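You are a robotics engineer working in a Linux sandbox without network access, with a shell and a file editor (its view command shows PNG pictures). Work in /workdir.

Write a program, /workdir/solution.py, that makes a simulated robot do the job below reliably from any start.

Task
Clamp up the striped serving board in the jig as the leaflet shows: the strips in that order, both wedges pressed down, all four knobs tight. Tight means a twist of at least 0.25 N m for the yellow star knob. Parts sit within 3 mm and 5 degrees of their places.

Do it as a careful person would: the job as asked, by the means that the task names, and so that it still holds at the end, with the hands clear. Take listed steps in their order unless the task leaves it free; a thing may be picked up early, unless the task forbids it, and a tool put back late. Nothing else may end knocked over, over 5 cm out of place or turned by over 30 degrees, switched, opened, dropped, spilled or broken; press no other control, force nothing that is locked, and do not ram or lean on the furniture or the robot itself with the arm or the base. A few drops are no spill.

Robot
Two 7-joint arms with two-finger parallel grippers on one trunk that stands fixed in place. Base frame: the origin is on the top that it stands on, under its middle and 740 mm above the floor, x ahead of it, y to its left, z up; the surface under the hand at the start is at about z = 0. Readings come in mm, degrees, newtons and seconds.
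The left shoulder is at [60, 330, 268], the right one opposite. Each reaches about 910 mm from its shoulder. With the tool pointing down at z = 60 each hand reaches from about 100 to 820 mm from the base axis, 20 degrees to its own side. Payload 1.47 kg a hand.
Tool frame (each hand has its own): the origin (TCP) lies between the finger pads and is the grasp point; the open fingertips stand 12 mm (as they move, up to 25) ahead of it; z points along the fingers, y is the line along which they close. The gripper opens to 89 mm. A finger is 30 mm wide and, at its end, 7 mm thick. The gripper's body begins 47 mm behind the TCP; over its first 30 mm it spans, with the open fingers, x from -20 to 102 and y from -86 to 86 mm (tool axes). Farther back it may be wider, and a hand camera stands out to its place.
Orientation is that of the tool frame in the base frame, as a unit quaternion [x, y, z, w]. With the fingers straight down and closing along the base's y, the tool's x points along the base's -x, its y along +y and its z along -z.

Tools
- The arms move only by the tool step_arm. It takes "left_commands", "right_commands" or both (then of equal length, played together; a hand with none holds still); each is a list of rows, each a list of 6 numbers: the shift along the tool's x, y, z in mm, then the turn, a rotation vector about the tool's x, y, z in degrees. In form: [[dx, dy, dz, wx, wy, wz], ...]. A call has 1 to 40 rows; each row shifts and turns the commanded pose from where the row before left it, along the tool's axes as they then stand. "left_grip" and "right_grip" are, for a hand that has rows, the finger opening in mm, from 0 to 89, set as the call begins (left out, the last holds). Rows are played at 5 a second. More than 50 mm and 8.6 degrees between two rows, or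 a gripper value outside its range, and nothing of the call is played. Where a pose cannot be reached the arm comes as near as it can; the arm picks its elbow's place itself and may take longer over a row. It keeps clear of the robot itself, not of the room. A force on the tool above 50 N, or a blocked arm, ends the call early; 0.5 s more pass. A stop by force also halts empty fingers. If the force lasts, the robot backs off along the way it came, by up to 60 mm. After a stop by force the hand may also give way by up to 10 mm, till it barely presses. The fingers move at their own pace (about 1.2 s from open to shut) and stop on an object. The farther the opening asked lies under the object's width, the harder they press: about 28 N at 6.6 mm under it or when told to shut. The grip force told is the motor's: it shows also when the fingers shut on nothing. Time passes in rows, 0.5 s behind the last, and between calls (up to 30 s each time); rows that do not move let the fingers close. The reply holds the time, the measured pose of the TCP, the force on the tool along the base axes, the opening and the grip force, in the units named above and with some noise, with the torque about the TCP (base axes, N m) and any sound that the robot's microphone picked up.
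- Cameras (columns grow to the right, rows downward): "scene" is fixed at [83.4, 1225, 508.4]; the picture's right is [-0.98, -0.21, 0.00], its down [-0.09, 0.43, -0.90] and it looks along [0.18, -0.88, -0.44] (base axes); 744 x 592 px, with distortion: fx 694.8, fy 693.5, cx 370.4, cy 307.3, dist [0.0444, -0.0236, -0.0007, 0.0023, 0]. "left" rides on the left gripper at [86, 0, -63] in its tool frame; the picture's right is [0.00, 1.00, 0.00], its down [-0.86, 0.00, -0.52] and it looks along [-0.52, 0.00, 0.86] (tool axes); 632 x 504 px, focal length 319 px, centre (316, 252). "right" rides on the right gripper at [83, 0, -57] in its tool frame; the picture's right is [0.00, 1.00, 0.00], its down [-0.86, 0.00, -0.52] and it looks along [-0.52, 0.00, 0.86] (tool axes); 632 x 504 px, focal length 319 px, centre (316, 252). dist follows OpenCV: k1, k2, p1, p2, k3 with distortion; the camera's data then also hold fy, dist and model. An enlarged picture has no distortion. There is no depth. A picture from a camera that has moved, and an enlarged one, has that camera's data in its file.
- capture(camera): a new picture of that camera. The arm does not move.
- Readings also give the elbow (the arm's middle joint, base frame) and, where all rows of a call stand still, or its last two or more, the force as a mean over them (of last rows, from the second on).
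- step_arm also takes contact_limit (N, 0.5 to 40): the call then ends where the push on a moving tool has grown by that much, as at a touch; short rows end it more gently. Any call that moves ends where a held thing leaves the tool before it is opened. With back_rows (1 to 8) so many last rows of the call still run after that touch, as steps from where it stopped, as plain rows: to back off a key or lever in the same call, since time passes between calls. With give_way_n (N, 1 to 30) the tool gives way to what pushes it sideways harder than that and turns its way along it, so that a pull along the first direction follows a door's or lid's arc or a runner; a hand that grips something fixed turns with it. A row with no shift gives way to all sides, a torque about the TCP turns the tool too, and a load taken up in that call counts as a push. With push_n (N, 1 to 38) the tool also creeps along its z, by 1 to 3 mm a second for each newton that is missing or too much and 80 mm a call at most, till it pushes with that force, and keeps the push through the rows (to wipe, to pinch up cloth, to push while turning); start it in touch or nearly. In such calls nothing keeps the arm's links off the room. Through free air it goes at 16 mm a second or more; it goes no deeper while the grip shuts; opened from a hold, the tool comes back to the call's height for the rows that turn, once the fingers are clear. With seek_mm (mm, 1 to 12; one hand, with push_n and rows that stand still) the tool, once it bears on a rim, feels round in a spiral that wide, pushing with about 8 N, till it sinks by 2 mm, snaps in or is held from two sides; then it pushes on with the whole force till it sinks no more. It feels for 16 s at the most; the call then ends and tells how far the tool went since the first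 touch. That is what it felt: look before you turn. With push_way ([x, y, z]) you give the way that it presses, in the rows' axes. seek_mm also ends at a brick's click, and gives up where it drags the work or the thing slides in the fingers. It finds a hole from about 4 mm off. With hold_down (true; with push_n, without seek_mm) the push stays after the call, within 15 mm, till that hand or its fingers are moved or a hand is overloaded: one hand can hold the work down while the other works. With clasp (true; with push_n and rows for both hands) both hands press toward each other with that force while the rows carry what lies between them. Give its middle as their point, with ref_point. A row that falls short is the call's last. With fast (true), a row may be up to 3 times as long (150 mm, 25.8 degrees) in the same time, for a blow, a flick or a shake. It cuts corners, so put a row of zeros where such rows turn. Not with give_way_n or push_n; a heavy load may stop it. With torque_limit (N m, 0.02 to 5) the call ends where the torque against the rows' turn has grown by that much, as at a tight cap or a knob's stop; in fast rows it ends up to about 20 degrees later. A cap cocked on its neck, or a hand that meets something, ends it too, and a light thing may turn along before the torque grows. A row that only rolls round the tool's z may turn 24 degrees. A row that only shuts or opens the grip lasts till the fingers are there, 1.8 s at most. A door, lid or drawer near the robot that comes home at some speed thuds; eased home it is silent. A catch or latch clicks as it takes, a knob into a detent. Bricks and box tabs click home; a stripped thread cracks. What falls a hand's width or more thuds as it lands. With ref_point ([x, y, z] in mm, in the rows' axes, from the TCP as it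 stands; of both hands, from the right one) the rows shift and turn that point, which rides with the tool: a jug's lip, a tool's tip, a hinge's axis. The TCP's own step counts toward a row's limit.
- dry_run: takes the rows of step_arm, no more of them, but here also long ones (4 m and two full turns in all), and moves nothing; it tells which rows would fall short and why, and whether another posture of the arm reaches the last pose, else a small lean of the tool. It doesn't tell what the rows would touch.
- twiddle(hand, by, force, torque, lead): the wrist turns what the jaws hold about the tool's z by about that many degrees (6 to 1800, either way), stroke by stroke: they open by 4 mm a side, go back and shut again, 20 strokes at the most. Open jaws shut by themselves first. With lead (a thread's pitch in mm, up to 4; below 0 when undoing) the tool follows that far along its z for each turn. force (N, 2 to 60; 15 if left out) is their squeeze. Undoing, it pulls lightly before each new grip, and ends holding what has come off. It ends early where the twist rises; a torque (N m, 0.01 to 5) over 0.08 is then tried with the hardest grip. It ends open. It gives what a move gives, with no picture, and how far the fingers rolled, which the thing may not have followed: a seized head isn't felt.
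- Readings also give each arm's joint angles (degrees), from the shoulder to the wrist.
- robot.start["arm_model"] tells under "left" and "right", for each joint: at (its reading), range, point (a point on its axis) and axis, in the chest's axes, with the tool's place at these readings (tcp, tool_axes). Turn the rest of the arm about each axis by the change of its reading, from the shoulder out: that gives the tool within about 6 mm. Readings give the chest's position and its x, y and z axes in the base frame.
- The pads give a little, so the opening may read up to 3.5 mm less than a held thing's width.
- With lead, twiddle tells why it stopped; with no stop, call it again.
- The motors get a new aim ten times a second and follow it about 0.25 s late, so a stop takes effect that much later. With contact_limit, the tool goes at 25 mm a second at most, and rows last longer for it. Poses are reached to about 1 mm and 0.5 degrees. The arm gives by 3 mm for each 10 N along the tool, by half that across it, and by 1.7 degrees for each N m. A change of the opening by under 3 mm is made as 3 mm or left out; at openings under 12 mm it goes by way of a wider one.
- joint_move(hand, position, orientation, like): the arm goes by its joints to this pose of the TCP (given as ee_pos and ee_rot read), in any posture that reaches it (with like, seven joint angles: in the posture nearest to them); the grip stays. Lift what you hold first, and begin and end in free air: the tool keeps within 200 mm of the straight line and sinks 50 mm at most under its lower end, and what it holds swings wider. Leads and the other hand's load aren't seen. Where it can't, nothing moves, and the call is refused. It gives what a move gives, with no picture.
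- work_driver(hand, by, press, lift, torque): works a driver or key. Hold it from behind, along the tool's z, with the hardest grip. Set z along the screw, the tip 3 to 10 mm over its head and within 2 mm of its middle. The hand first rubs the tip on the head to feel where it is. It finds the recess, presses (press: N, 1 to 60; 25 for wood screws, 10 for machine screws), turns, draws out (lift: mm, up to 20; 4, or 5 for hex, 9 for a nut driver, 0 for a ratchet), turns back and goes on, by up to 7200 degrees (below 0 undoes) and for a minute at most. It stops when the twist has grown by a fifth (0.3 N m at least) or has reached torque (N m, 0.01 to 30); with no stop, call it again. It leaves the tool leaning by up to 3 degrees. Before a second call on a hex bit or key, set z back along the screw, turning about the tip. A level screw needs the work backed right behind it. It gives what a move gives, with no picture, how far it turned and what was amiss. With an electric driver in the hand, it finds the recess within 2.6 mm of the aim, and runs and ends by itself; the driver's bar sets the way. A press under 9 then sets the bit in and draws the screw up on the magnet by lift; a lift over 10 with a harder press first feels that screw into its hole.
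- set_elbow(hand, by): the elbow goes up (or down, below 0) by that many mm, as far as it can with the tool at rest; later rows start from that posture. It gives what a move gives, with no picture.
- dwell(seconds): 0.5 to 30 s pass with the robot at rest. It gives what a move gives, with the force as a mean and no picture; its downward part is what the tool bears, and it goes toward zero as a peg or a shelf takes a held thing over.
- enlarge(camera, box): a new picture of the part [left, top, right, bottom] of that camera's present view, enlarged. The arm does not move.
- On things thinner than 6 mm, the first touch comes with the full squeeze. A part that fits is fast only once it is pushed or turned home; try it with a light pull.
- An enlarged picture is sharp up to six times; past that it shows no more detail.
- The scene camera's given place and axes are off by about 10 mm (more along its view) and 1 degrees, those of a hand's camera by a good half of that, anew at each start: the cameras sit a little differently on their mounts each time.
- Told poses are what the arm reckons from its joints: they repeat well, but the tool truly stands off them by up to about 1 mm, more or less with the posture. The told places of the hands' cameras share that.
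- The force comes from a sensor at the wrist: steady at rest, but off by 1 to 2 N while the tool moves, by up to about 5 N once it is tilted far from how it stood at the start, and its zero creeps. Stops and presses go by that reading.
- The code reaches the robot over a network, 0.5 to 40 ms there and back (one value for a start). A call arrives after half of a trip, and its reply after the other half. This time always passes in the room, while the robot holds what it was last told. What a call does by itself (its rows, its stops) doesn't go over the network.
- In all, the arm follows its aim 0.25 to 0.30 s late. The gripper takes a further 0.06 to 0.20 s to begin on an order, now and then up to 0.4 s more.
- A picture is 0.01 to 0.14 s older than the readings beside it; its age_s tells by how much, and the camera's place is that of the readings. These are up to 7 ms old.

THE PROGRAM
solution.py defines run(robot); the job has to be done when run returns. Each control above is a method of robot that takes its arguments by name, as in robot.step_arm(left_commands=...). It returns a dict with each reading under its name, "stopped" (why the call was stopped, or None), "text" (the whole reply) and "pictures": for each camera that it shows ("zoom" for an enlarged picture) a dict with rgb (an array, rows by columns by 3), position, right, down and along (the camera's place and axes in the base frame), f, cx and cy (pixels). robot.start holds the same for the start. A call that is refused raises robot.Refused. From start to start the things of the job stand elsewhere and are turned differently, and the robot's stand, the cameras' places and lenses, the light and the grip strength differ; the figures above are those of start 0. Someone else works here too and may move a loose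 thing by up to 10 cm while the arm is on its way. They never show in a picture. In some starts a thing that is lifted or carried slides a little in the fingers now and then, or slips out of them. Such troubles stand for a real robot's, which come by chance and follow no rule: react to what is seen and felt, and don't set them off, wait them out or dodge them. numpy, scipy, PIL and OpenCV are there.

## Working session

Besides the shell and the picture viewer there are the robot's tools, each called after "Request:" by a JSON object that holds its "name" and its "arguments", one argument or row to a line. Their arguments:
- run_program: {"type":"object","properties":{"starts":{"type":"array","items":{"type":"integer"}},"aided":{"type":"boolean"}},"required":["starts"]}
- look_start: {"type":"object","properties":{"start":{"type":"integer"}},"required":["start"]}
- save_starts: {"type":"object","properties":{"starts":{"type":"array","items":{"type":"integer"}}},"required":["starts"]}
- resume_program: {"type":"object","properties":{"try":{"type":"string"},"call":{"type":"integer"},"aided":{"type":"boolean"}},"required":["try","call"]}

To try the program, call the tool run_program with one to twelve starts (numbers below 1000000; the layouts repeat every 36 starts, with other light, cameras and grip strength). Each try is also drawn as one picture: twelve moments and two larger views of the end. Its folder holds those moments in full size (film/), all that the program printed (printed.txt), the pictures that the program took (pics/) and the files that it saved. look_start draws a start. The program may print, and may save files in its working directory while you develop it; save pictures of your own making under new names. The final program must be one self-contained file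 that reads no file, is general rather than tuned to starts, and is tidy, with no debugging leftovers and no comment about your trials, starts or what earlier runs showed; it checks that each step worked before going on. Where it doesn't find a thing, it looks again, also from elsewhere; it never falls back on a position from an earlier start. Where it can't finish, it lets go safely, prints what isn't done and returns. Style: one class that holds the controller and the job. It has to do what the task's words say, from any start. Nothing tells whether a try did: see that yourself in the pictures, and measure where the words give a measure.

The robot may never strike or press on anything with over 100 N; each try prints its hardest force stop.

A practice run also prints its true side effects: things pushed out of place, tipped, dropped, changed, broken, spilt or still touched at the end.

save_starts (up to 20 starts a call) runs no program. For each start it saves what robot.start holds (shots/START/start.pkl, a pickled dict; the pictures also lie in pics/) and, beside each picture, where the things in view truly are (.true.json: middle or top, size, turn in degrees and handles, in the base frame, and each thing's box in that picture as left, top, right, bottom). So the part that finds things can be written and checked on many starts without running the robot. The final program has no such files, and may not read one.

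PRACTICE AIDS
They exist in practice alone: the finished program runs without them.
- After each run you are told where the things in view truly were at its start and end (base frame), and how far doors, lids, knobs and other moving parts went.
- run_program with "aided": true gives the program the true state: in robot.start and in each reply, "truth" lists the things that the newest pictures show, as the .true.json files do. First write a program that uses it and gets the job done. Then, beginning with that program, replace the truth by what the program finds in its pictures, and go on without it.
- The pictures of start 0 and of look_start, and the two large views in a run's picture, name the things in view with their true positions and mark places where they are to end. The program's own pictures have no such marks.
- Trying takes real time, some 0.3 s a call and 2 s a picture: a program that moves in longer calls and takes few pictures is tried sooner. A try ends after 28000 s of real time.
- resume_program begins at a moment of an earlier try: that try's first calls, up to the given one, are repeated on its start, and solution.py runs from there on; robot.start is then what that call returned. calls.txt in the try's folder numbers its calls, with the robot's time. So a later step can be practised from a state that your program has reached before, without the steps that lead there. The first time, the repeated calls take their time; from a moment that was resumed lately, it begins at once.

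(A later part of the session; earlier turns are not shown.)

```bash
cd /workdir; sed -n 330,860p src/g_job.py
```

```text
        for distance in (280, 360, 440):
            screws = moved(self.jig, SCREWS + (0, 0, 2))
            views.append(self.look_at(screws, distance, unlike=views, stay=True))
            if self.track_jig(views[-1]):
                return
            jig = outline_jig(views, self.jig[:2, 3], (340, 340), 4)
            if jig is not None and self.track_jig(
                    *views, guess=jig @ turn(z=180 * (apart(jig, self.jig)[1] > 90))):
                return
        raise RuntimeError("the jig's screws aren't to be seen")

    def hover(self, frame):
        """Takes the hand to a pose in the jig's frame and sees that the jig is where it was."""
        self.travel(self.jig @ frame)
        if not self.track_jig(self.look()):
            self.refind_jig()
            self.travel(self.jig @ frame)

    def notice(self, view):
        """Brings the list of loose parts up to date with a view."""
        for part in list(self.loose):
            covers = self.covers(part)
            if silhouette(part.kind, part.frame, view, box_planes(own_hand(view) + covers))[2] > 0.6:
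                fit = fit_part(part.kind, part.frame, [view], covers, 9)
                distance = apart(view.camera, fit.frame)[0]
                if fit.agreement < 0.5:
                    self.forget(part)
                elif fit.score > 0.7 and distance < part.distance:
                    part.frame, part.distance = fit.frame, distance
        for group in FAMILIES:
            while any([self.recognise(view, group, outline)
                       for outline in blobs(view, group, self.covers())]):
                pass

    def forget(self, part):
        self.loose = [other for other in self.loose if other is not part]

    def recognise(self, view, group, outline):
        """Lists the part that makes an outline, if there is one."""
        x, y, _ = onto(view, outline, 10).mean(0)
        if not (-100 < x < 750 and abs(y - self.jig[1, 3]) < 680
                and norm(view.camera[:3, 3] - (x, y, 0)) < 750):
            return False
        covers = self.covers()
        part = best_fit([(kind, frame) for kind in KINDS if kind.colour in group
                         for frame in guesses(kind, view, outline)], [view], covers)
        solid = covers[len(self.room):]
        if part.score < 0.68 or clearance(part.frame, part.kind.boxes, solid)[0] < -6:
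            return False
        part.distance = apart(view.camera, part.frame)[0]
        self.loose.append(part)
        return True

    def surplus(self, kind):
        return sum(part.kind is kind for part in self.loose + self.placed) - kind.count

    def missing(self, kinds):
        return [kind for kind in kinds if self.surplus(kind) < 0]

    def heap_choices(self, kind, view, spot, reach):
        """Guesses for a fallen part, told apart from the listed things of its colour."""
        alike = [box for part in self.loose + self.placed if family(part.kind) == family(kind)
                 for box in carried(part.frame, part.kind.boxes)]
        frames = heap_guesses(kind, view, spot, reach, self.surroundings(view.hand) + alike)
        return [(kind, frame) for frame in frames]

    def scan(self, x, y, kinds):
        """Looks round a spot for parts on the table, then for these kinds on top of things."""
        view = self.look_over(x, y, 330)
        self.notice(view)
        for kind in kinds:
            if self.missing([kind]):
                for _, frame in self.heap_choices(kind, view, (x, y), 200)[:1]:
                    self.inspect(Record(kind=kind, frame=frame))

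    def search(self, kinds):
        """Looks round the table till all parts of these kinds are listed."""
        for part in list(self.loose):
            if (self.surplus(part.kind) > 0 and part.distance > 0
                    and family(part.kind) in map(family, self.missing(kinds))):
                self.inspect(part)
        for x, ys in ((130, (200, -200, 0, 450, -450)), (400, (400, -400, 0))):
            for y in ys:
                if self.missing(kinds):
                    self.scan(x, self.jig[1, 3] + y, kinds)

    def survey(self):
        for self.hand in HANDS:
            self.rise(max(380 - self.tool()[2, 3], 1))
        for self.hand in HANDS[::-1]:
            self.travel(self.parking(self.hand))
        views, calibrated = self.find_jig(), []
        beyond = carried(shift(y=self.jig[1, 3]), BEYOND)
        self.room = self.room[:1] + beyond
        for hand in sorted(HANDS, key=lambda hand: hand != self.hand):
            self.use(hand)
            side = 1 if hand == "left" else -1
            own = [self.look_over(330, self.jig[1, 3] + side * 330, 440, stay=True)]
            own += [view for view in views if view.hand == hand]
            self.calibrate(own)
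            calibrated += own
            foot = find_leaflet(calibrated, self.jig)
            if foot is not None:
                self.room = leaflet_boxes(foot) + beyond
            for view in own:
                self.notice(view)
        self.search(KINDS)

    def inspect(self, part):
        """Looks closely at a loose part, from two sides unless it is plain how it lies."""
        points = moved(part.frame, np.vstack([corners(box) for box in part.kind.boxes]))
        if not on_table(part):
            points[:, 2] = np.maximum(points[:, 2], BOARD + 2)
        kinds, views = [kind for kind in KINDS if family(kind) == family(part.kind)], []
        while len(views) < 2:
            views.append(self.look_at(points, 140 + part.kind.size.max() / 2, part, views, bool(views)))
            outline = project(views[-1], moved(part.frame, part.kind.points))
            fit = best_fit([(part.kind, part.frame)] + [
                (kind, frame) for kind in kinds for frame in guesses(kind, views[-1], outline)],
                views, self.covers(part))
            plain = fit.score > 0.8 and on_table(fit) and (fit.kind is not KNOB or fit.merit > 1.12)
            if plain and fit.kind.long:
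                break
        self.forget(part)
        if not plain:
            choices = [choice for kind in self.missing(kinds)
                       for choice in self.heap_choices(kind, views[0], part.frame[:2, 3], 70)]
            aslant = best_fit(choices + [(fit.kind, fit.frame)], views, self.covers(), ASLANT)
            if aslant.kind is KNOB:
                choices = [(KNOB, frame) for frame in [aslant.frame] + tumbled(aslant.frame)]
                aslant = best_fit(choices, views, self.covers(), ASLANT)
            leaning = clearance(aslant.frame, aslant.kind.boxes, self.covers())[0] < 4
            if aslant.merit > fit.merit + 0.08 and (leaning or aslant.kind not in (WEDGE, STAND)):
                fit = aslant
        found = fit.score > 0.6 and clearance(fit.frame, fit.kind.boxes, carried(self.jig, JIG[:1]))[0] > -8
        if found:
            fit.distance = 0
            self.loose.append(fit)
        self.notice(views[-1])
        if found and fit.kind is WEDGE and self.faces_about(fit):
            fit.frame = fit.frame @ FACE_ABOUT

    def faces_about(self, wedge):
        """Whether a view from its side shows that a wedge's flat face is where its sloped one was seen."""
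        view = self.look_at(moved(wedge.frame, WEDGE.points), 150, wedge, along=wedge.frame[:3, 0])
        seen, other = (fit_part(WEDGE, frame, [view], self.covers(wedge), 6, UPRIGHT).score
                       for frame in (wedge.frame, wedge.frame @ FACE_ABOUT))
        return other > max(seen + 0.06, 0.7)

    def check(self, kind, goal, slack):
        """Sees that a part of this kind is at its place in the jig, and lists it."""
        points = moved(self.jig @ goal, np.vstack([corners(box) for box in kind.boxes]))
        points[:, 2] = max(points[:, 2].max(), BOARD) + 2
        views = []
        while len(views) < 3:
            views.append(self.look_at(points, 260, unlike=views))
            if not self.track_jig(views[-1]):
                self.refind_jig()
            fit = fit_part(kind, self.jig @ goal, views[-1:], self.covers(), 6)
            miss = abs(untwist(inv(self.jig @ goal) @ fit.frame))
            if fit.agreement > 0.6 and (miss < (3, slack, 3, 3, 3, slack)).all():
                self.placed.append(Record(kind=kind, frame=self.jig @ goal))
                return
        raise RuntimeError(f"the {kind.name} isn't in its place")

    # ------------------------------------------------------------ planning a part's way

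    def pick_costs(self, hand, part, frame):
        """The costs of a part's grasps if it lies at this frame."""
        costs = part.kind.grasps.cost + self.blame(hand, frame @ part.kind.grasps.frame)
        return grasp_costs(self.arms[hand], part.kind, frame, self.obstacles(part, hand), costs, 7)

    def place_costs(self, hand, part, goal, costs):
        """For each of the kind's twins, the costs of its grasps with the part set into the jig."""
        kind, obstacles = part.kind, self.obstacles(part, hand)
        if kind is KNOB:
            angle = self.stroke_range(hand, goal[:2, 3])[1]
            upright = (kind.grasps.frame[:, 2, 2] < -0.999) & (angle > 0)
            costs = np.where(upright, costs + 288 / max(angle, 1) - 1, np.inf)
        if kind is OAK:
            ahead = -inv(kind.grasps.frame)[:, 0, 3]
            costs = costs + abs(ahead - 45) / 45
        return np.array([grasp_costs(self.arms[hand], kind, frame, obstacles,
                                     costs + self.blame(hand, frame @ kind.grasps.frame), 5)
                         for frame in self.jig @ goal @ np.array(kind.twins)])

    def direct_plan(self, part, frame, goal):
        """The best way for one hand to take a part that lies at frame to its goal."""
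        plans = []
        for hand in HANDS:
            costs = self.place_costs(hand, part, goal, self.pick_costs(hand, part, frame))
            twin, grasp = np.unravel_index(costs.argmin(), costs.shape)
            plans.append(Record(part=part, hand=hand, grasp=grasp, twin=part.kind.twins[twin],
                                cost=costs.min() + 0.6 * (hand != self.hand)))
        return min(plans, key=lambda plan: plan.cost)

    def free_spots(self, part, rest):
        """Frames on the table where a part could lie with room round it, handy ones first."""
        places = product(range(160, 521, 30), self.jig[1, 3] + np.arange(-540, 541, 30))
        turns = np.array([turn(z=yaw) @ rest for yaw in range(0, 360, 30)])
        frames = np.concatenate([shift(x, y) @ turns for x, y in places])
        room = clearance(frames, part.kind.boxes, self.covers(part, margin=SELF_MARGIN))
        costs = norm(frames[:, :2, 3] - (330, self.jig[1, 3] / 2), axis=1) / 8 - np.minimum(room, 45)
        spots = []
        for k in np.argsort(costs):
            if room[k] > 20 and all(np.dot(apart(frames[k], spot), (1, 1.5)) > 100 for spot in spots):
                spots.append(frames[k])
                if len(spots) == 20:
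                    break
        return spots

    def onward_cost(self, part, spot, goal, number):
        """What it costs to get a part from a spot to its goal, or else to an earlier landing."""
        kind, cost = part.kind, self.direct_plan(part, spot, goal).cost
        if cost > 20 and number:
            righting = np.any([landing_grasps(kind.grasps, landing, kind.twins)
                               for landing in kind.landings[:number]], 0)
            picks = min(self.pick_costs(hand, part, spot)[righting].min(initial=20) for hand in HANDS)
            cost = 20 + picks / 2
        return cost

    def landing_plan(self, part, goal, number, limit):
        """The best way to give a part this landing elsewhere, at an onward cost under a limit."""
        best, weighed = Record(cost=np.inf), 0
        picks = {hand: self.pick_costs(hand, part, part.frame) for hand in HANDS}
        obstacles = {hand: self.obstacles(part, hand) for hand in HANDS}
        for spot in self.free_spots(part, part.kind.landings[number]):
            ways = [(grasp_costs(self.arms[hand], part.kind, spot @ twin, obstacles[hand],
                                 picks[hand], 7), hand, twin)
                    for hand, twin in product(HANDS, part.kind.twins)]
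            costs, hand, twin = min(ways, key=lambda way: way[0].min())
            if costs.min() < best.cost - 4:
                onward, weighed = self.onward_cost(part, spot, goal, number), weighed + 1
                if onward < limit:
                    best = cheapest([best, Record(part=part, hand=hand, grasp=costs.argmin(),
                                                  spot=spot @ twin, cost=costs.min() + onward + 3)])
            if best.cost < 9 or weighed == 10:
                break
        return best

    def relay_plan(self, part, goal):
        """The way to the best landing that a part can be given, if that brings it any further."""
        for number, landing in enumerate(part.kind.landings[:1 if part.kind.long else None]):
            if lies_as(part.kind, part.frame, landing):
                limit = self.onward_cost(part, part.frame, goal, number) - 0.5
                return self.landing_plan(part, goal, number, limit)
            best = self.landing_plan(part, goal, number, np.inf)
            if np.isfinite(best.cost):
                break
        return best

    def aside_plan(self, part):
        """The best way just to take a part up; a bar by its end, which leaves room for a hand-over."""
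        toll = 4 * (abs(part.kind.grasps.frame[:, 0, 3]) < 55) * part.kind.long
        costs = np.array([self.pick_costs(hand, part, part.frame) + toll for hand in HANDS])
        hand, grasp = np.unravel_index(costs.argmin(), costs.shape)
        return Record(part=part, hand=HANDS[hand], grasp=grasp, cost=costs.min() + 30)

    def plan(self, kind, goal):
        """What to do next to get a part of this kind to its goal; one on top of things goes first."""
        parts = [part for part in self.loose if part.kind is kind]
        parts = [part for part in parts if not on_table(part)] or parts
        if not parts:
            raise RuntimeError(f"no {kind.name} is to be seen")
        plans = [self.direct_plan(part, part.frame, goal) for part in parts]
        best = min(plans, key=lambda plan: plan.cost - (plan.part.distance == 0))
        unsure = [plan for plan in plans if plan.part.distance > 0]
        if best.cost < 7 or unsure:
            return best if best.cost < 7 else min(unsure, key=lambda plan: plan.cost)
        if all(np.isinf(self.place_costs(hand, best.part, goal, kind.grasps.cost).min())
               for hand in HANDS):
            raise RuntimeError(f"neither hand gets to the {kind.name}'s place")
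        best = cheapest([best] + [self.relay_plan(part, goal) for part in parts])
        if np.isfinite(best.cost):
            return best
        neighbours = [other for other in self.loose if other.kind in PARTS and any(
            clearance(part.frame, kind.boxes, carried(other.frame, other.kind.boxes))[0] < 25
            for part in parts)]
        return cheapest([best] + [self.aside_plan(part) for part in neighbours])

    # ------------------------------------------------------------ handling parts

    def take(self, part, number):
        """Shuts the fingers on a part with one of its kind's grasps, after a last look."""
        kind = part.kind
        grasp, width = kind.grasps.frame[number], kind.grasps.width[number]
        room = clearance(withdrawn(part.frame @ grasp, 8), hand_boxes(width + 7),
                         self.obstacles(part, margin=0))[0]
        self.grip(width + 7 + 2 * np.clip(room - 3, 0, 5))
        self.travel(withdrawn(part.frame @ grasp, 55))
        view = self.look()
        fit = fit_part(kind, part.frame, [view], self.covers(part), 6, (4, 4, 0.3, 0.2, 0.2, 4))
        part.distance = np.inf
        if fit.agreement < 0.55 or max(apart(fit.frame, part.frame)) > 5:
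            raise RuntimeError(f"the {kind.name} isn't where it was seen")
        self.reach(withdrawn(part.frame @ grasp, 40))
        if self.feel(part.frame @ grasp, 6, 25) > 3:
            raise RuntimeError("the fingers met something")
        self.grip(width - 8)
        felt = self.reading("opening") + 0.15
        if kind in STRIPS and abs(kind.size[1:].sum() - width - felt) < min(abs(width - felt), 1):
            part.frame, part.distance = part.frame @ turn(x=90), 0
            raise RuntimeError(f"the {kind.name} lies on another face than it seemed to")
        if abs(width - felt) > 2.5:
            raise RuntimeError(f"the fingers didn't shut on the {kind.name}")
        if kind in STRIPS + (OAK,) and not self.loads and sharpest_step(part.frame, self.look()) > max(
                0.125, 1.5 * sharpest_step(part.frame, view)):
            raise RuntimeError(f"the {kind.name} has moved along its length")
        offset = untwist(inv(self.tool()) @ part.frame @ grasp) * (1, 0, 1, 0, 1, 0)
        self.forget(part)
        self.loads[self.hand] = Record(kind=kind, width=width, held=twist(offset) @ inv(grasp))

    def lift(self):
        """Takes the load up, and a little aside first if it lies close by the robot's stand."""
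        frames = np.array([shift(*way) @ self.tool() for way in ring(15, range(0, 360, 45), 8)])
        frames = [raised(self.tool(), 8), *frames[clearance(frames, self.body(), self.covers()) > 3]]
        stand = stand_boxes([arm.point[0] for arm in self.arms.values()], 0)
        best = frames[np.minimum(clearance(raised(frames, 30), self.body(), stand), 12).argmax()]
        self.reach(best, raised(best, 47), exact=False)

    def release(self, spare, height=60):
        """Opens the fingers by this much and takes them away from the load."""
        self.grip(self.loads.pop(self.hand).width + spare)
        self.reach(withdrawn(self.tool(), height), exact=False)

    def put_down(self, spot):
        target, kind = spot @ inv(self.load.held), self.load.kind
        self.travel(raised(target, 55))
        if self.feel(raised(target, -5), 5, 25) > 22:
            raise RuntimeError("something lies in the way")
        self.loose.append(Record(kind=kind, frame=spot, distance=np.inf))
        self.release(12)

    def put_aside(self):
        """Lays the load on a free spot, its usual way up if the grasp allows that."""
        load = self.load
        for rest in load.kind.landings:
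            spots = np.reshape([spot @ twin for spot in self.free_spots(load, rest)
                                for twin in load.kind.twins], (-1, 4, 4))
            tools = raised(spots @ inv(load.held), 8)
            costs = (self.pose_costs(self.hand, tools, hand_boxes(load.width + 12), 3)
                     + np.where(tools[:, 2, 2] < -0.55, 1 + tools[:, 2, 2], np.inf))
            if np.isfinite(costs).any():
                return self.put_down(spots[costs.argmin()])
        raise RuntimeError(f"there is nowhere to put the {load.kind.name}")

    def drag(self, part):
        """Draws a part that the fingers can't get round into the open, with their tips on its top."""
        others, boxes = self.covers(part, margin=SELF_MARGIN), part.kind.boxes
        ways = np.concatenate([ring(length, range(0, 360, 20), 0) for length in (30, 55)])
        rooms = np.array([clearance([shift(*way * share) @ part.frame for share in np.arange(7) / 6],
                                    boxes, others) for way in ways])
        free = rooms.min(1) > min(rooms[0, 0] - 1, 4)
        gain = np.minimum(rooms[:, [2, 6]], 24).sum(1) - abs(ways @ part.frame[:3, 1]) / 10 * part.kind.long
        way = ways[np.argmax(np.where(free, gain - norm(ways, axis=1) / 20, -99))]
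        top = shift(*part.frame[:2, 3], moved(part.frame, part.kind.points)[:, 2].max())
        tools = np.array([top @ downward(yaw) @ shift(y=6 * lean) @ turn(x=42 * lean)
                          @ shift(0, -7 * lean, -fingertip(0))
                          for yaw in range(0, 360, 15) for lean in (0, -1, 1)])
        clear = clearance(shift(*way) @ raised(tools, 8), hand_boxes(0), others) > 3
        start = self.go_to_any(tools[clear] if clear.any() else tools[::3], 0, 8)
        part.distance, press = np.inf, {"push_n": 5, "push_way": (-start[2, :3]).tolist()}
        if abs(self.feel(raised(start, -6), 2, 14) - 6) < 5:
            self.play([STILL] * 3, **press)
            self.move(shift(*way) @ self.tool(), step=4, **press)
            part.frame = shift(*way) @ part.frame
        self.rise(60)

    def hand_over(self):
        """Passes a bar that lay on its side to the other hand, which grips its other two faces."""
        giver, taker, load, kind = self.hand, other_hand(self.hand), self.load, self.load.kind
        lean = turn(x=-45 * np.sign(self.arms[giver].point[0][1]))
        tools = np.array([shift(380, 0, 250) @ turn(z=yaw) @ lean @ downward(camera)
                          @ shift(*-load.held[:3, 3]) for yaw in (0, -25, 25) for camera in (0, 180)])
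        usual = kind.rests[0] @ np.array(kind.twins)[:, None] @ kind.grasps.frame
        grasps = np.where(usual[..., 2, 2].min(0) < -0.95, kind.grasps.cost, np.inf)
        obstacles, body = self.obstacles(hand=taker), grown(hand_boxes(load.width + 20), 30)
        costs = np.array([
            grasp_costs(self.arms[taker], kind, tool @ load.held, obstacles + carried(tool, body),
                        grasps + cost + self.blame(taker, tool @ load.held @ kind.grasps.frame), 17)
            for tool, cost in zip(tools, self.pose_costs(giver, tools, self.body(), 20))])
        if np.isinf(costs.min()):
            raise RuntimeError(f"the {kind.name} can't be handed over")
        meeting, grasp = np.unravel_index(costs.argmin(), costs.shape)
        self.travel(tools[meeting])
        load.frame, self.hand = self.tool() @ load.held, taker
        self.take(load, grasp)
        self.hand = giver
        self.release(20)
        self.use(taker)

    def fetch(self, kind, goal):
        """Brings a part over its goal in the jig; returns the goal turned as the part is held."""
        for _ in range(14):
            if not any(part.kind is kind for part in self.loose):
                self.search([kind])
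            plan = self.plan(kind, goal)
            part = plan.part
            if np.isfinite(plan.cost):
                self.use(plan.hand)
            if part.distance > 0:
                self.inspect(part)
                continue
            if np.isinf(plan.cost):
                self.drag(part)
                continue
            self.take(part, plan.grasp)
            self.lift()
            if hasattr(plan, "twin"):
                self.hover(raised(goal @ plan.twin @ inv(self.load.held), 70))
                return goal @ plan.twin
            if hasattr(plan, "spot"):
                self.put_down(plan.spot)
                continue
            if part.kind.long and abs(self.load.held[1, 2]) > 0.7:
                self.hand_over()
            self.put_aside()
        raise RuntimeError(f"the {kind.name} couldn't be brought to the jig")

    def lower(self, goal, offset, start, depth):
        """Lowers the load from this height at an offset from its goal; how high it catches.

        A bar that catches at one end hardly pushes back but twists in the fingers.
        """
        target = self.jig @ shift(*offset) @ goal @ inv(self.load.held)
        self.reach(raised(target, start))
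        self.play([STILL] * 2)
        torque, mouth = self.reading("torque"), depth - 6
        height = self.feel(raised(target, mouth), 5, start) + mouth
        self.play([STILL] * 2)
        if height > mouth + 1.5 or norm(self.reading("torque") - torque) > 0.15:
            return height
        return self.feel(raised(target, -4), 5, start) - 4

    def insert(self, goal, depth, offsets):
        """Lowers the load into a seat of this depth; where it catches, tries beside it.

        If it stops a little high everywhere, it has slid down in the fingers.
        """
        start, tried = depth + 8, []
        for offset in [(0, 0), *offsets]:
            height = self.lower(goal, offset, start, depth)
            if height < depth / 4:
                return
            tried.append((height, tuple(offset)))
            start = max(height, depth) + 5
            self.rise(start - height)
            if len(tried) > 2 and min(tried)[0] < 7:
                break
        height, offset = min(tried)
        if height > 7 or self.lower(goal, offset, start, depth) > 7:
            raise RuntimeError(f"the {self.load.kind.name} doesn't go in")

    def recover(self):
        """Gets the hands clear and empty after something went wrong, and looks for lost parts."""
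        if not self.load:
            self.grip(self.reading("opening") + 8)
        self.move(withdrawn(self.tool(), np.clip(150 - self.tool()[2, 3], 30, 150)))
        x, y = self.tool()[:2, 3]
        for hand in sorted(self.loads, key=lambda hand: hand != self.hand):
            self.use(hand)
            self.put_aside()
        if self.jig is not None:
            self.scan(np.clip(x, 130, 500), np.clip(y, self.jig[1, 3] - 500, self.jig[1, 3] + 500), PARTS)
            self.search(PARTS)

    # ------------------------------------------------------------ the steps of the job

    def lay_strip(self, number):
        """Sets a strip down with room for a finger, then pushes it against the others."""
        kind = STRIPS[number]
        width = kind.size[1]
        back = FENCE - sum(strip.size[1] for strip in STRIPS[:number + 1])
        goal = shift(0, back + width / 2, FLOOR + kind.size[2] / 2)
        spot = shift(y=-18) @ goal
        strip = next((part for part in self.loose if part.kind is kind and any(
            np.less(apart(self.jig @ goal, part.frame @ twin), (21, 4)).all() for twin in kind.twins)), None)
        if not strip:
            self.insert(self.fetch(kind, spot), 12, ALONG_RAILS)
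            self.release(5)
        tips, thickness = (BOARD - 6.5, 7.2) if number == len(STRIPS) - 1 else (FLOOR + 4, 13.3)
        behind = self.jig @ shift(0, back - 22 - thickness, tips + fingertip(0))
        self.forget(strip)
        behind = self.go_to_any([behind @ downward(yaw) for yaw in (0, 180)], 0, 55)
        if self.feel(behind, 5, 30) > 3:
            raise RuntimeError("there is no room behind the strip")
        toward = self.jig[:3, 1]
        for _ in range(3):
            gap = self.feel(shift(*26 * toward) @ behind, 7, 30) - 4
            self.reach(shift(*-5 * toward) @ self.tool())
            if gap < 1.5:
                break
        self.rise(60)
        self.check(kind, goal, 2.5)

    def lay_pressure_bar(self):
        back = FENCE - sum(strip.size[1] for strip in STRIPS)
        goal = shift(0, back - 10, FLOOR + 12)
        self.insert(self.fetch(PRESSURE_BAR, shift(y=-6) @ goal), 12, ALONG_RAILS)
        self.reach(raised(self.tool(), 2))
        self.feel(shift(*10 * self.jig[:3, 1]) @ self.tool(), 8, 12)
        self.release(12)
        self.check(PRESSURE_BAR, goal, 2.5)

    def set_wedge(self, x):
        goal = shift(x, -78.5, 58)
        self.insert(self.fetch(WEDGE, shift(0, -1, 4) @ goal), 30, ROUND_GUIDE)
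        self.release(10)
        self.check(WEDGE, raised(goal, 1), 5)
        if self.faces_about(self.placed[-1]):
            self.loose.append(Record(kind=WEDGE, frame=self.placed.pop().frame @ FACE_ABOUT, distance=0))
            raise RuntimeError("the wedge sits back to front")

    def press_wedge(self, x):
        top = self.jig @ shift(x, -78.5, 88 + fingertip(0))
        top = self.go_to_any([top @ downward(yaw) for yaw in range(0, 360, 90)], 0, 25)
        self.feel(raised(top, -4), 6, 30)
        self.play([STILL] * 8, push_n=36)
        height = self.tool()[2, 3] - top[2, 3]
        self.play([[0, 0, -7, 0, 0, 0]] * 5)
        if height > 3:
            raise RuntimeError("the wedge doesn't go down")

    def lay_oak_bar(self, x):
        goal = shift(x, 0, BOARD + 9) @ turn(z=90)
        self.insert(self.fetch(OAK, goal), 28, ROUND_STUD)
        self.release(12)
        self.check(OAK, goal, 3)

    def stroke_range(self, hand, stud):
        """The first tool pose and the angle of the longest stroke that a hand has at a stud."""
```

View /workdir/runs/044_start127/film.png

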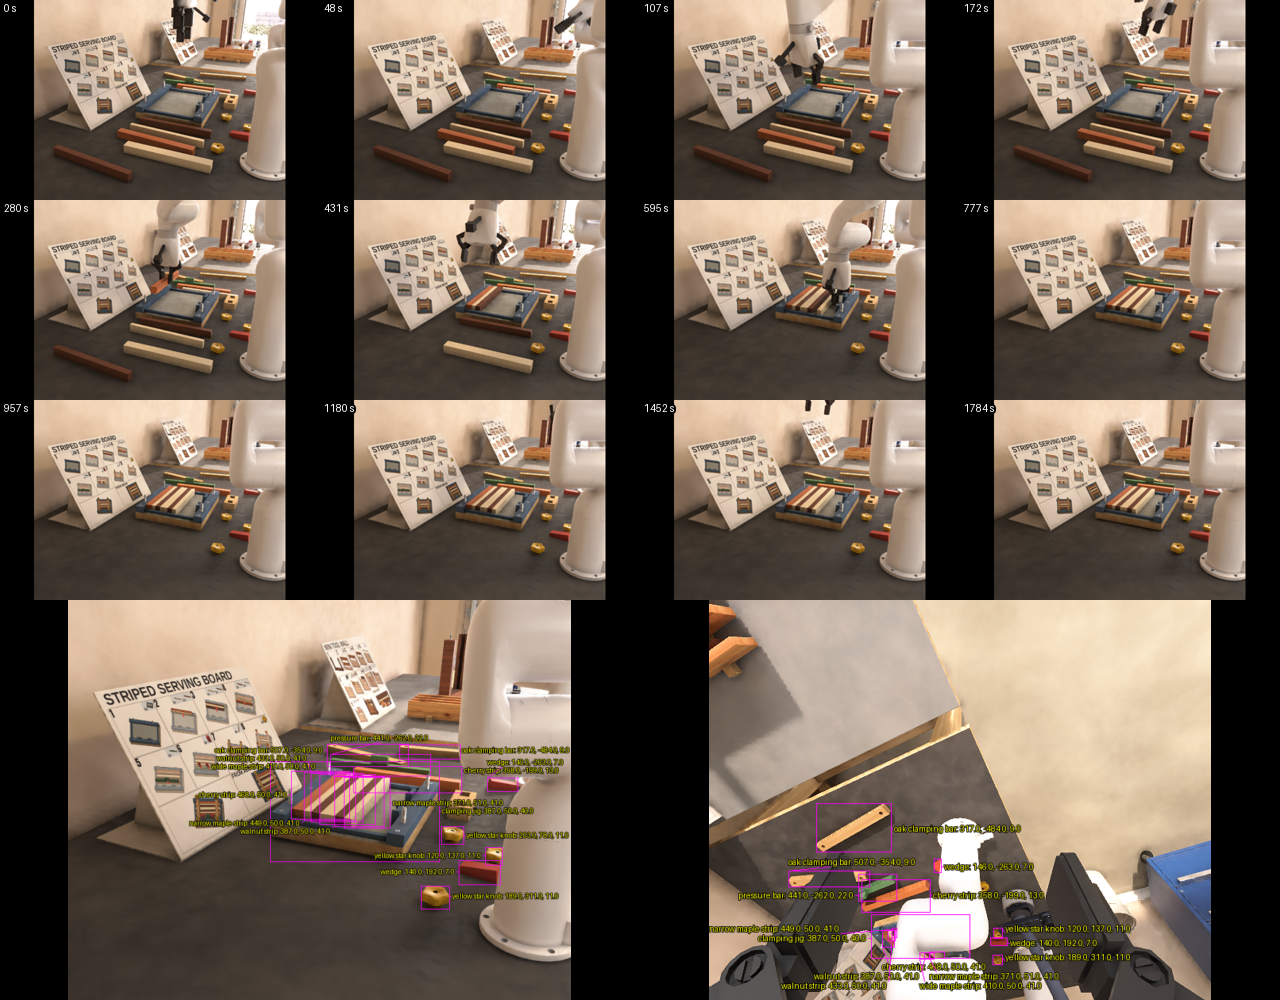

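View /workdir/runs/044_start128/film.png

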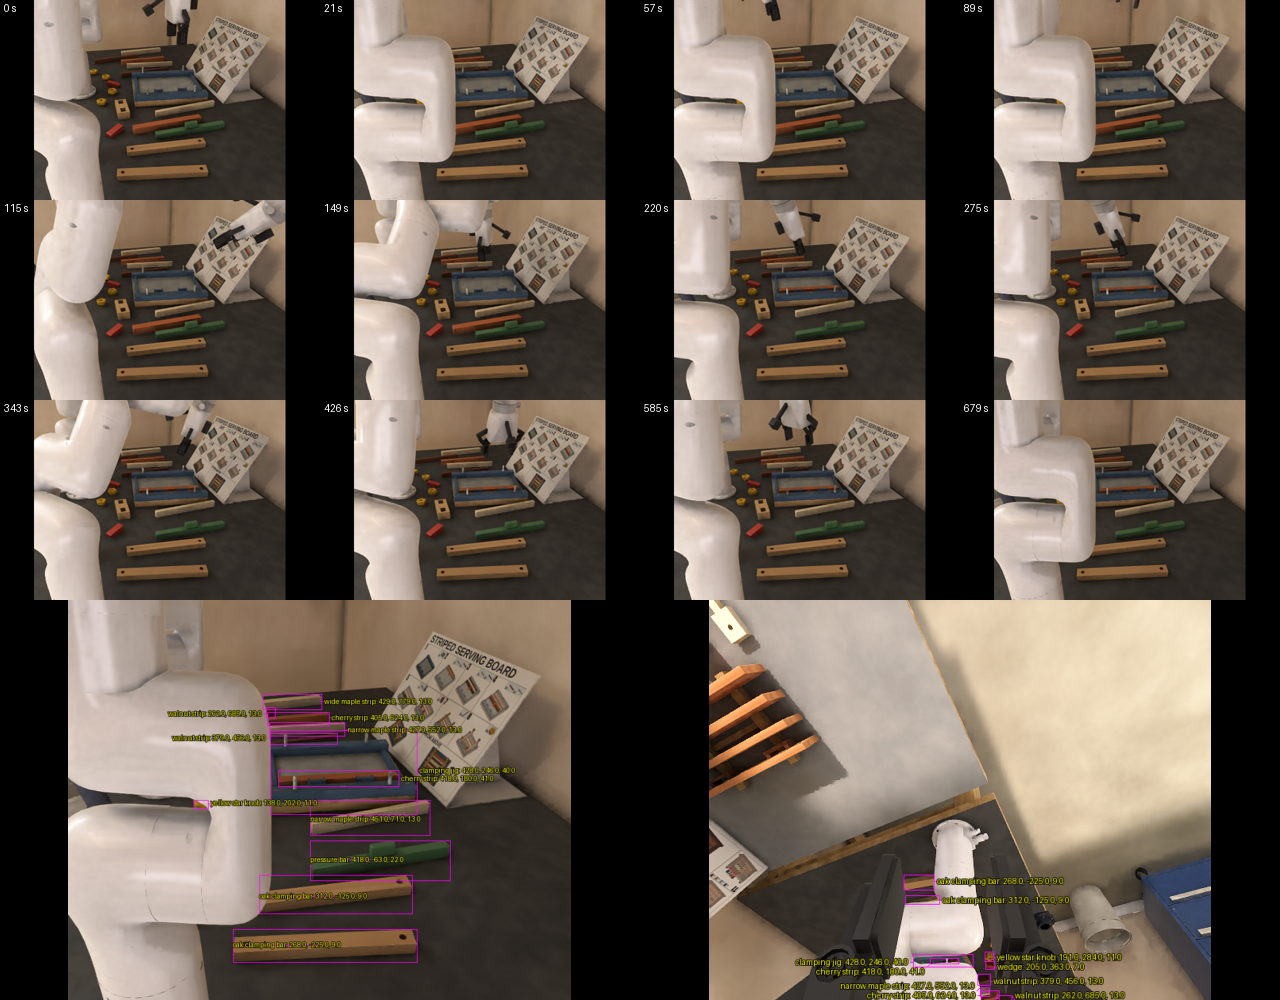

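```bash
cd /workdir; cat src/c_things.py src/d_views.py
```

```text
# ---------------------------------------------------------------- the jig and the parts

# The jig's frame lies on the table under its middle, with y toward the fixed fence.
FLOOR, FENCE, BOARD, STUD_TOP, PITCH = 28.0, 93.0, 53.0, 79.0, 1.25
SCREWS = np.array([(x, y, 50.5) for x in (-135, 0, 135) for y in (-108, 108)])
STUDS = [(x, y) for x in (-96, 96) for y in (-108, 108)]
GUIDES = (-50, 50)
JIG = ([block((-150, 150), (-123, 123), (0, FLOOR))]
       + [block((-150, 150), (s * FENCE, s * 123), (FLOOR, 50.5)) for s in (-1, 1)]
       + [block((s * 128, s * 140), (-FENCE, FENCE), (FLOOR, 38)) for s in (-1, 1)]
       + [block((x - 18, x + 18), (-FENCE, -79), (FLOOR, 58)) for x in GUIDES]
       + [block((x - 4, x + 4), (y - 4, y + 4), (50, STUD_TOP)) for x, y in STUDS])
TABLE = block((-1200, 1200), (-1200, 1200), (-500, 0))
# The hands keep off what lies past the table's ends, as seen from the jig, and past its far edge.
BEYOND = ([block((150, 1200), (s * 720, s * 1200), (0, 320)) for s in (-1, 1)]
          + [block((820, 1200), (-1200, 1200), (0, 900))])


def ring(radii, angles, z):
    angles = np.radians(angles)
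    return np.c_[radii * np.cos(angles), radii * np.sin(angles), np.full(len(angles), z)]


def knob_solids():
    """The hub and five lobes, one of them along y."""
    spread = np.arange(-36, 37, 12)
    radii = 18.2 + 1.6 * np.cos(np.radians(5 * spread))
    solids = [np.vstack([ring(10.5, np.arange(0, 360, 30), z) for z in (-11, -3)])]
    for lobe in range(90, 450, 72):
        levels = [ring(radii * share, lobe + spread, z)
                  for share, z in ((1, -3), (1, 9), (0.9, 11))]
        solids.append(np.vstack(levels + [(0, 0, -3), (0, 0, 11)]))
    return solids


def stack_planes(solids):
    """The planes of several convex solids, repeated to one length."""
    longest = max(map(len, solids))
    return np.array([np.resize(planes, (longest, 4)) for planes in solids])


def edge_samples(solids):
    """Points along the solids' edges with the edge's way and the normals of its two faces."""
    hulls, rows = [ConvexHull(solid) for solid in solids], []
    for hull in hulls:
        for face, (corner, neighbours) in enumerate(zip(hull.simplices, hull.neighbors)):
            for k, other in enumerate(neighbours):
                first, second = hull.equations[[face, other], :3]
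                if other < face or first @ second > 0.999:
                    continue
                start, end = hull.points[np.delete(corner, k)]
                length = norm(end - start)
                count = max(1, round(length / (6 if length > 100 else 3)))
                rows += [(start + (end - start) * (i + 0.5) / count, (end - start) / length,
                          first, second) for i in range(count)]
    planes = stack_planes([np.unique(hull.equations.round(4), axis=0) for hull in hulls])
    rows = np.array(rows)
    outside = rows[:, 0] + 0.3 * (rows[:, 2] + rows[:, 3])
    buried = (np.einsum("skj,nj->nsk", planes[..., :3], outside) + planes[..., 3] < 0).all(2).any(1)
    return rows[~buried], planes


def grasps(sections, holds, boxes):
    """Tool poses round each section (its frame closes along y), with widths and costs.

    A hold tells how far the pads stand aside, how far their tips pass the middle, and its cost.
    """
    rows, ways = [], list(product(range(0, 360, 15), holds, (0, 180)))
    for section, width, cost in sections:
        frames = np.array([section @ turn(y=angle) @ downward(camera)
                           @ shift(aside, 0, depth - fingertip(width))
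                           for angle, (aside, depth, _), camera in ways])
        free = clearance(frames, hand_boxes(width + 8), boxes) > 1
        rows += [(frame, width, cost + hold[2])
                 for frame, (_, hold, _), good in zip(frames, ways, free) if good]
    return Record(**{name: np.array([row[k] for row in rows])
                     for k, name in enumerate(("frame", "width", "cost"))})


def landing_grasps(grips, landing, twins):
    """Which of the grasps can set their part down on the table in this landing."""
    tools = landing @ np.array(twins)[:, None] @ grips.frame
    good = tools[..., 2, 2] < -0.56
    for width in np.unique(grips.width):
        points = np.vstack([corners(box) for box in hand_boxes(width + 7)])
        lowest = (tools[..., 2, :3] @ points.T).min(-1) + tools[..., 2, 3]
        good &= (lowest > 1.5) | (grips.width != width)
    return good.any(0)


def part_kind(name, colour, count, boxes, rests, twins, sections, solids=None, holds=None,
              landings=None):
    """Rests are the ways it can lie, the usual one first, and landings the ways to let it go.

    Twins are the turns that leave it the same.
    """
    solids = solids or [corners(box) for box in boxes]
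    holds = holds or [(0, depth, (6 - depth) / 8) for depth in (6, 2, -2, -6)]
    points = np.vstack(solids)
    edges, planes = edge_samples(solids)
    rests, landings = ([raised(way, -moved(way, points)[:, 2].min()) for way in ways]
                       for ways in (rests, landings or rests))
    return Record(name=name, colour=colour, count=count, boxes=boxes, points=points, edges=edges,
                  planes=planes, twins=twins, grasps=grasps(sections, holds, boxes), rests=rests,
                  landings=landings, size=np.ptp(points, axis=0), long=np.ptp(points[:, 0]) > 200)


def bar_kind(name, colour, count, length, width, height):
    box = shift(), np.array([length, width, height]) / 2
    sections = [(shift(x) @ turn(x=roll), across, abs(x) / 90)
                for x in (0, -45, 45, -80, 80) for roll, across in ((0, width), (90, height))]
    return part_kind(name, colour, count, [box], [shift(), turn(x=90)],
                     [shift(), turn(z=180), turn(x=180), turn(y=180)], sections)


CHERRY = bar_kind("cherry strip", "cherry", 2, 250, 24, 25)
NARROW = bar_kind("narrow maple strip", "maple", 2, 250, 14, 25)
WALNUT = bar_kind("walnut strip", "walnut", 2, 250, 18, 25)
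WIDE = bar_kind("wide maple strip", "maple", 1, 250, 28, 25)
OAK = bar_kind("oak bar", "oak", 2, 248, 28, 18)
PRESSURE_BAR = part_kind(
    "pressure bar", "green", 1,
    [block((-125, 125), (-10, 10), (-12, 12)), block((-22.5, 22.5), (-7, 7), (12, 32))],
    [shift(), turn(x=90)], [shift(), turn(z=180)],
    [(shift(z=23), 14, 0)] + [(shift(x) @ turn(x=roll), across, 1) for x in (-60, 60)
                              for roll, across in ((0, 20), (90, 24))])
WEDGE = part_kind(
    "wedge", "red", 2,
    [block((-12, 12), (-11.5, 11.5), (0, 30)), block((-12, 12), (-7.3, 11.5), (-30, 0))],
    [turn(x=82), turn(x=-90), turn(x=180), turn(y=90), turn(y=-90), shift()], [shift()],
    [(shift(0, 3, z) @ turn(z=90), 24, cost) for z, cost in ((14, 0), (20, 0.3), (0, 0.3))]
    + [(shift(0, 3, 0) @ turn(x=90), 60, 1)],
    [np.array([(x, y, z) for x in (-12, 12)
               for y, z in ((11.5, 30), (11.5, -30), (-3.1, -30), (-11.5, 30))])],
    landings=[turn(x=82), turn(x=90) @ turn(z=25), turn(x=90) @ turn(z=-25), turn(x=180),
              turn(x=-90), turn(y=90), turn(y=-90)])
# This turn swaps a wedge's flat and sloped faces; only the slant of its ends shows it.
FACE_ABOUT = shift(y=2.1) @ turn(x=4) @ turn(z=180) @ turn(x=-4) @ shift(y=-2.1)
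KNOB = part_kind(
    "knob", "yellow", 4, post(0, 0, 18, (-3, 11)) + post(0, 0, 10.5, (-11, -3)),
    [turn(x=a) for a in (0, 90, -90, 180, 50, -50)], [turn(z=a) for a in range(0, 360, 72)],
    [(shift(z=3) @ turn(z=a + skew), 35.5 + skew / 18, skew / 5)
     for a in range(0, 360, 72) for skew in (0, 18)], knob_solids(),
    [(aside, depth, abs(aside) / 3 + (9 - depth) / 3) for aside in (0, -9, 9) for depth in (9, 5, 2)],
    [turn(x=a) for a in (0, 15, -15, 105, -105, 180)])
STAND = part_kind("wedge stand", "oak", 1, [block((-50, 50), (-22, 22), (-15, 15))],
                  [shift()], [shift(), turn(z=180)], [])
PARTS = (CHERRY, NARROW, WALNUT, WIDE, OAK, PRESSURE_BAR, WEDGE, KNOB)
KINDS = PARTS + (STAND,)
STRIPS = (CHERRY, NARROW, WALNUT, WIDE, WALNUT, NARROW, CHERRY)


def lies_as(kind, frame, rest):
    """Whether a part lies on the table in this rest."""
    return any((abs((frame @ twin - rest)[2]) < (0.1, 0.1, 0.1, 4)).all() for twin in kind.twins)


def on_table(part):
    """Whether a part lies in one of its rests, rather than aslant or on top of something."""
    return any(lies_as(part.kind, part.frame, rest) for rest in part.kind.rests)


# ---------------------------------------------------------------- pictures

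# Shades of each material: log red/green, log blue/green and log brightness, against the table's.
PALETTE = {
    "cherry": [(0.45, -0.34, 0.5), (0.46, -0.37, -0.3), (0.30, -0.14, 0.7)],
    "walnut": [(0.35, -0.19, 0.0), (0.34, -0.20, -0.7), (0.24, -0.09, 0.2)],
    "maple": [(0.02, -0.13, 1.05), (0.06, -0.16, 0.5), (0.07, -0.18, 0.0), (-0.07, -0.08, 1.15)],
    "oak": [(0.16, -0.27, 0.8), (0.19, -0.34, -0.1), (0.11, -0.14, 0.9)],
    "green": [(-0.31, -0.27, 0.6), (-0.27, -0.31, -0.2), (-0.24, -0.12, 0.7)],
    "red": [(0.76, -0.14, 0.1), (0.79, -0.17, -0.7), (0.58, -0.07, 0.3)],
    "yellow": [(0.18, -0.90, 0.7), (0.2, -0.85, 0.0), (0.08, -0.58, 0.9)],
    "ground": [(0, 0, -0.8), (0, 0, -0.2), (0, 0, 0.3), (-0.05, 0.01, 0.8), (-0.06, 0.05, 1.2),
               (0.04, -0.06, -0.2), (-0.23, 0.24, 0.4), (-0.2, 0.22, -0.4)]}
FAMILIES = (("cherry", "walnut"), ("maple", "oak"), ("green",), ("red",), ("yellow",))


def make_view(picture, tool, mount, opening):
    """A hand camera's picture with its place, and how like each material its pixels look."""
    rgb = np.asarray(picture["rgb"], np.uint8)
    logs = np.log(cv2.GaussianBlur(rgb.astype(np.float32), (0, 0), 0.8) + 8)
    shade = np.dstack([logs[..., ::2] - logs[..., 1:2], logs[..., 1]])
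    upper = shade[:2 * len(shade) // 3:4, ::4].reshape(-1, 3)
    grey = upper[(abs(upper - (0.06, -0.08, 4.35)) < (0.2, 0.2, 0.9)).all(1)]
    if len(grey):
        grey = grey[grey[:, 2] <= np.percentile(grey[:, 2], 70)]
    table = np.median(grey, axis=0) if len(grey) else np.float32((0.06, -0.08, 4.35))
    shade -= table
    red, blue, level = (np.ascontiguousarray(plane) for plane in shade.transpose(2, 0, 1))
    squares = {colour: np.min([(red - r) ** 2 + (blue - b) ** 2 + ((level - l) / 7) ** 2
                             for r, b, l in shades], 0) for colour, shades in PALETTE.items()}
    odds = {colour: 1 / (square + 0.002) ** 3 for colour, square in squares.items()}
    odds["maple"] += odds["ground"] * 9 * (logs[..., 1] > np.log(250))
    total = sum(odds.values()) / 255
    like = {family: sum(odds[colour] for colour in family) for family in FAMILIES}
    like = {key: (value / total).astype(np.uint8) for key, value in {**like, **odds}.items()}
    return Record(rgb=rgb, like=like, blue=blue - red, table=np.exp(table[2]) - 8, tool=tool,
                  opening=opening, camera=tool @ mount, focal=picture["f"],
                  centre=np.array([picture["cx"], picture["cy"]]) - 0.5)


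def project(view, points):
    local = moved(inv(view.camera), points)
    return local[..., :2] / np.maximum(local[..., 2:], 1) * view.focal + view.centre


def onto(view, pixels, z):
    """Where the pixels' rays meet the level z."""
    flat = (np.asarray(pixels, float) - view.centre) / view.focal
    rays = flat @ view.camera[:3, :2].T + view.camera[:3, 2]
    eye = view.camera[:3, 3]
    return eye + rays * (z - eye[2]) / np.minimum(rays[..., 2:], -0.01)


def sample(image, pixels):
    """The image at a table of pixel positions."""
    return cv2.remap(image, np.float32(pixels), None, cv2.INTER_LINEAR).astype(np.float32)


def within(view, pixels, margin=2):
    return ((pixels > margin) & (pixels < np.array(view.blue.shape[::-1]) - 1 - margin)).all(-1)


def grid(xs, ys, z):
    return np.stack(np.broadcast_arrays(xs[None, :], ys[:, None], z), -1)


def box_planes(boxes):
    normals = np.array([np.vstack([frame[:3, :3].T, -frame[:3, :3].T]) for frame, _ in boxes])
    middles = np.array([frame[:3, 3] for frame, _ in boxes])
    halves = np.array([np.tile(half, 2) for _, half in boxes])
    return np.dstack([normals, -np.einsum("bkj,bj->bk", normals, middles) - halves])


def hidden(eye, points, planes):
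    """Which points have one of the convex solids between them and the eye."""
    start = planes[..., :3] @ eye + planes[..., 3]
    end = np.einsum("skj,nj->nsk", planes[..., :3], points) + planes[..., 3]
    share = start / np.where(abs(start - end) < 1e-9, 1e-9, start - end)
    enter = np.where(end < start, share, 0).max(2)
    leave = np.where(end >= start, share, 1).min(2)
    return (np.maximum(enter, 0) < np.minimum(leave, 1)).any(1)


def own_hand(view):
    """The fingers and knuckles, a little enlarged, that stand in a hand camera's view."""
    return grown(carried(view.tool, hand_boxes(view.opening)[:7]), 2)


def paint_over(image, view, boxes, value):
    """Fills the image with a value wherever the view shows one of the boxes."""
    for box in grown(boxes, 2):
        if (moved(inv(view.camera), corners(box))[:, 2] > 10).all():
            cv2.fillConvexPoly(image, cv2.convexHull(np.int32(project(view, corners(box)).round())),
                               value)


def best_match(chart, xs, ys, reach, shape, yaws=(0, 180)):
    """How well and where a shape best matches a chart; it gives its inside and its surround."""
    cell = xs[1] - xs[0]
    steps = np.arange(-reach, reach + 1, cell)
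    matches = []
    for yaw in np.arange(*yaws, 100 * cell / reach):
        x, y, _ = moved(turn(z=-yaw), grid(steps, steps, 0.0)).transpose(2, 0, 1)
        inside, surround = shape(x, abs(y))
        weights = np.float32(inside / inside.sum() - surround / surround.sum())
        _, score, _, (column, row) = cv2.minMaxLoc(cv2.matchTemplate(chart, weights, cv2.TM_CCORR))
        matches.append((score, shift(xs[column] + reach, ys[row] + reach) @ turn(z=yaw)))
    return max(matches, key=lambda match: match[0])


# ---------------------------------------------------------------- seeing the jig

def outline_jig(views, middle, reach, cell):
    """The jig's frame, to about a cell, from where its blue fences and rails lie."""
    def fences(x, y):
        inside = (abs(x) < 150) & (y < 123) & ((y > FENCE) | (abs(abs(x) - 133.5) < 6.5))
        return inside, ~inside

    xs, ys = (np.arange(m - r, m + r, cell) for m, r in zip(middle, reach))
    votes = seen = 0
    for view in views:
        pixels = project(view, grid(xs, ys, 46.0))
        votes = votes + sample(np.float32(view.blue > 0.3), pixels)
        seen = seen + within(view, pixels)
    score, frame = best_match(np.float32(votes / np.maximum(seen, 1)), xs, ys, 200, fences)
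    return frame if score > 0.35 else None


def guides_side(views, jig):
    """Positive if the wedge guides show on the side where the frame has them."""
    spots = np.array([[(x + dx, side * -y, 56) for x in GUIDES for dx in (-15.5, 15.5)
                       for y in (82, 85, 88)] for side in (1, -1)])
    blue = sum(sample(np.clip(view.blue, 0, 0.4), project(view, moved(jig, spots)))
               for view in views)
    return blue[0].mean() - blue[1].mean()


def find_screws(view, jig, slack, covers=()):
    """The numbers and pixels of those of the fences' screw heads that the view shows."""
    steps = np.arange(-slack - 9, slack + 9.1, 0.5)
    radius = norm(grid(steps, steps, 0.0), axis=2)
    core = radius[2 * slack:-2 * slack, 2 * slack:-2 * slack]
    head = (core > 4).astype(np.float32)
    planes = box_planes(own_hand(view) + list(covers))
    numbers, pixels = [], []
    for number, screw in enumerate(SCREWS):
        rim = moved(jig, screw + ring(7.0, np.arange(0, 360, 60), 0.5))
        if (not within(view, project(view, rim)).all()
                or hidden(view.camera[:3, 3], rim, planes).any()):
            continue
        patch = sample(view.blue, project(view, moved(jig, screw + grid(steps, steps, 0.0))))
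        match = cv2.matchTemplate(patch, head, cv2.TM_CCOEFF_NORMED)
        _, score, _, (column, row) = cv2.minMaxLoc(match)
        if score > 0.6 and 0 < min(column, row) and max(column, row) < len(match) - 1:
            offsets = grid(steps[18:-18], steps[18:-18], 0.0)
            near = norm(offsets - offsets[row, column], axis=2) < 3
            offset = np.average(offsets[near], 0, np.maximum(match[near] - 0.8 * score, 0))
            numbers.append(number)
            pixels.append(project(view, moved(jig, screw + offset)))
    return numbers, np.reshape(pixels, (-1, 2))


def fit_screws(views, jig, slack, covers=(), arm=None):
    """The jig's frame and how many screws agree with it.

    If an arm is given, its camera's mount and its joints' zeros are put right as well.
    """
    found = [find_screws(view, jig, slack, covers) for view in views]

    def misses(change):
        frame = jig @ shift(*change[:2]) @ turn(z=change[2])
        out = []
        for view, (numbers, pixels) in zip(views, found):
            if arm:
                view.tool = view.told @ tool_error(arm, view.joints, change[9:])
                view.camera = view.tool @ arm.mount @ twist(change[3:9])
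            out.append((project(view, moved(frame, SCREWS[numbers])) - pixels).ravel())
        return np.concatenate(out + [change / doubts])

    doubts = np.repeat((30, 10, 20, 2, 0.4), (2, 1, 3, 3, 7))[:None if arm else 3]
    change = least_squares(misses, 0 * doubts, loss="soft_l1", f_scale=0.4).x
    change = least_squares(misses, change, loss="cauchy", f_scale=0.6).x
    agreed = (norm(misses(change)[:-len(change)].reshape(-1, 2), axis=1) < 1.5).sum()
    if arm:
        arm.mount, arm.zeros = arm.mount @ twist(change[3:9]), change[9:]
    return jig @ shift(*change[:2]) @ turn(z=change[2]), agreed


def find_leaflet(views, jig):
    """The middle of the foot of the white leaflet that stands behind the jig, if it shows."""
    def foot(x, y):
        return (x > 0) & (x < 20) & (y < 210), (abs(x) < 20) & (y < 240) & ((x < 0) | (y > 220))

    xs, ys = np.arange(260, 960, 4.0), np.arange(-480, 480, 4.0) + jig[1, 3]
    points, white, seen = grid(xs, ys, 0.0), 0.3, 1
    for view in views:
        screen = np.ones(view.blue.shape, np.uint8)
        paint_over(screen, view, own_hand(view) + carried(jig, JIG), 0)
        shown = sample(screen, project(view, points))
        bright = sample(view.rgb, project(view, points)).min(2) > 1.5 * view.table
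        white, seen = white + shown * bright, seen + shown
    score, frame = best_match(np.float32(white / seen), xs, ys, 248, foot, (-25, 25))
    return frame if score > 0.25 else None


def leaflet_boxes(foot, width=440):
    """The room that a leaflet takes up as it leans back from its foot."""
    return carried(foot @ shift(-6) @ turn(y=24), [block((0, 200), (-width / 2, width / 2), (0, 305))])
```

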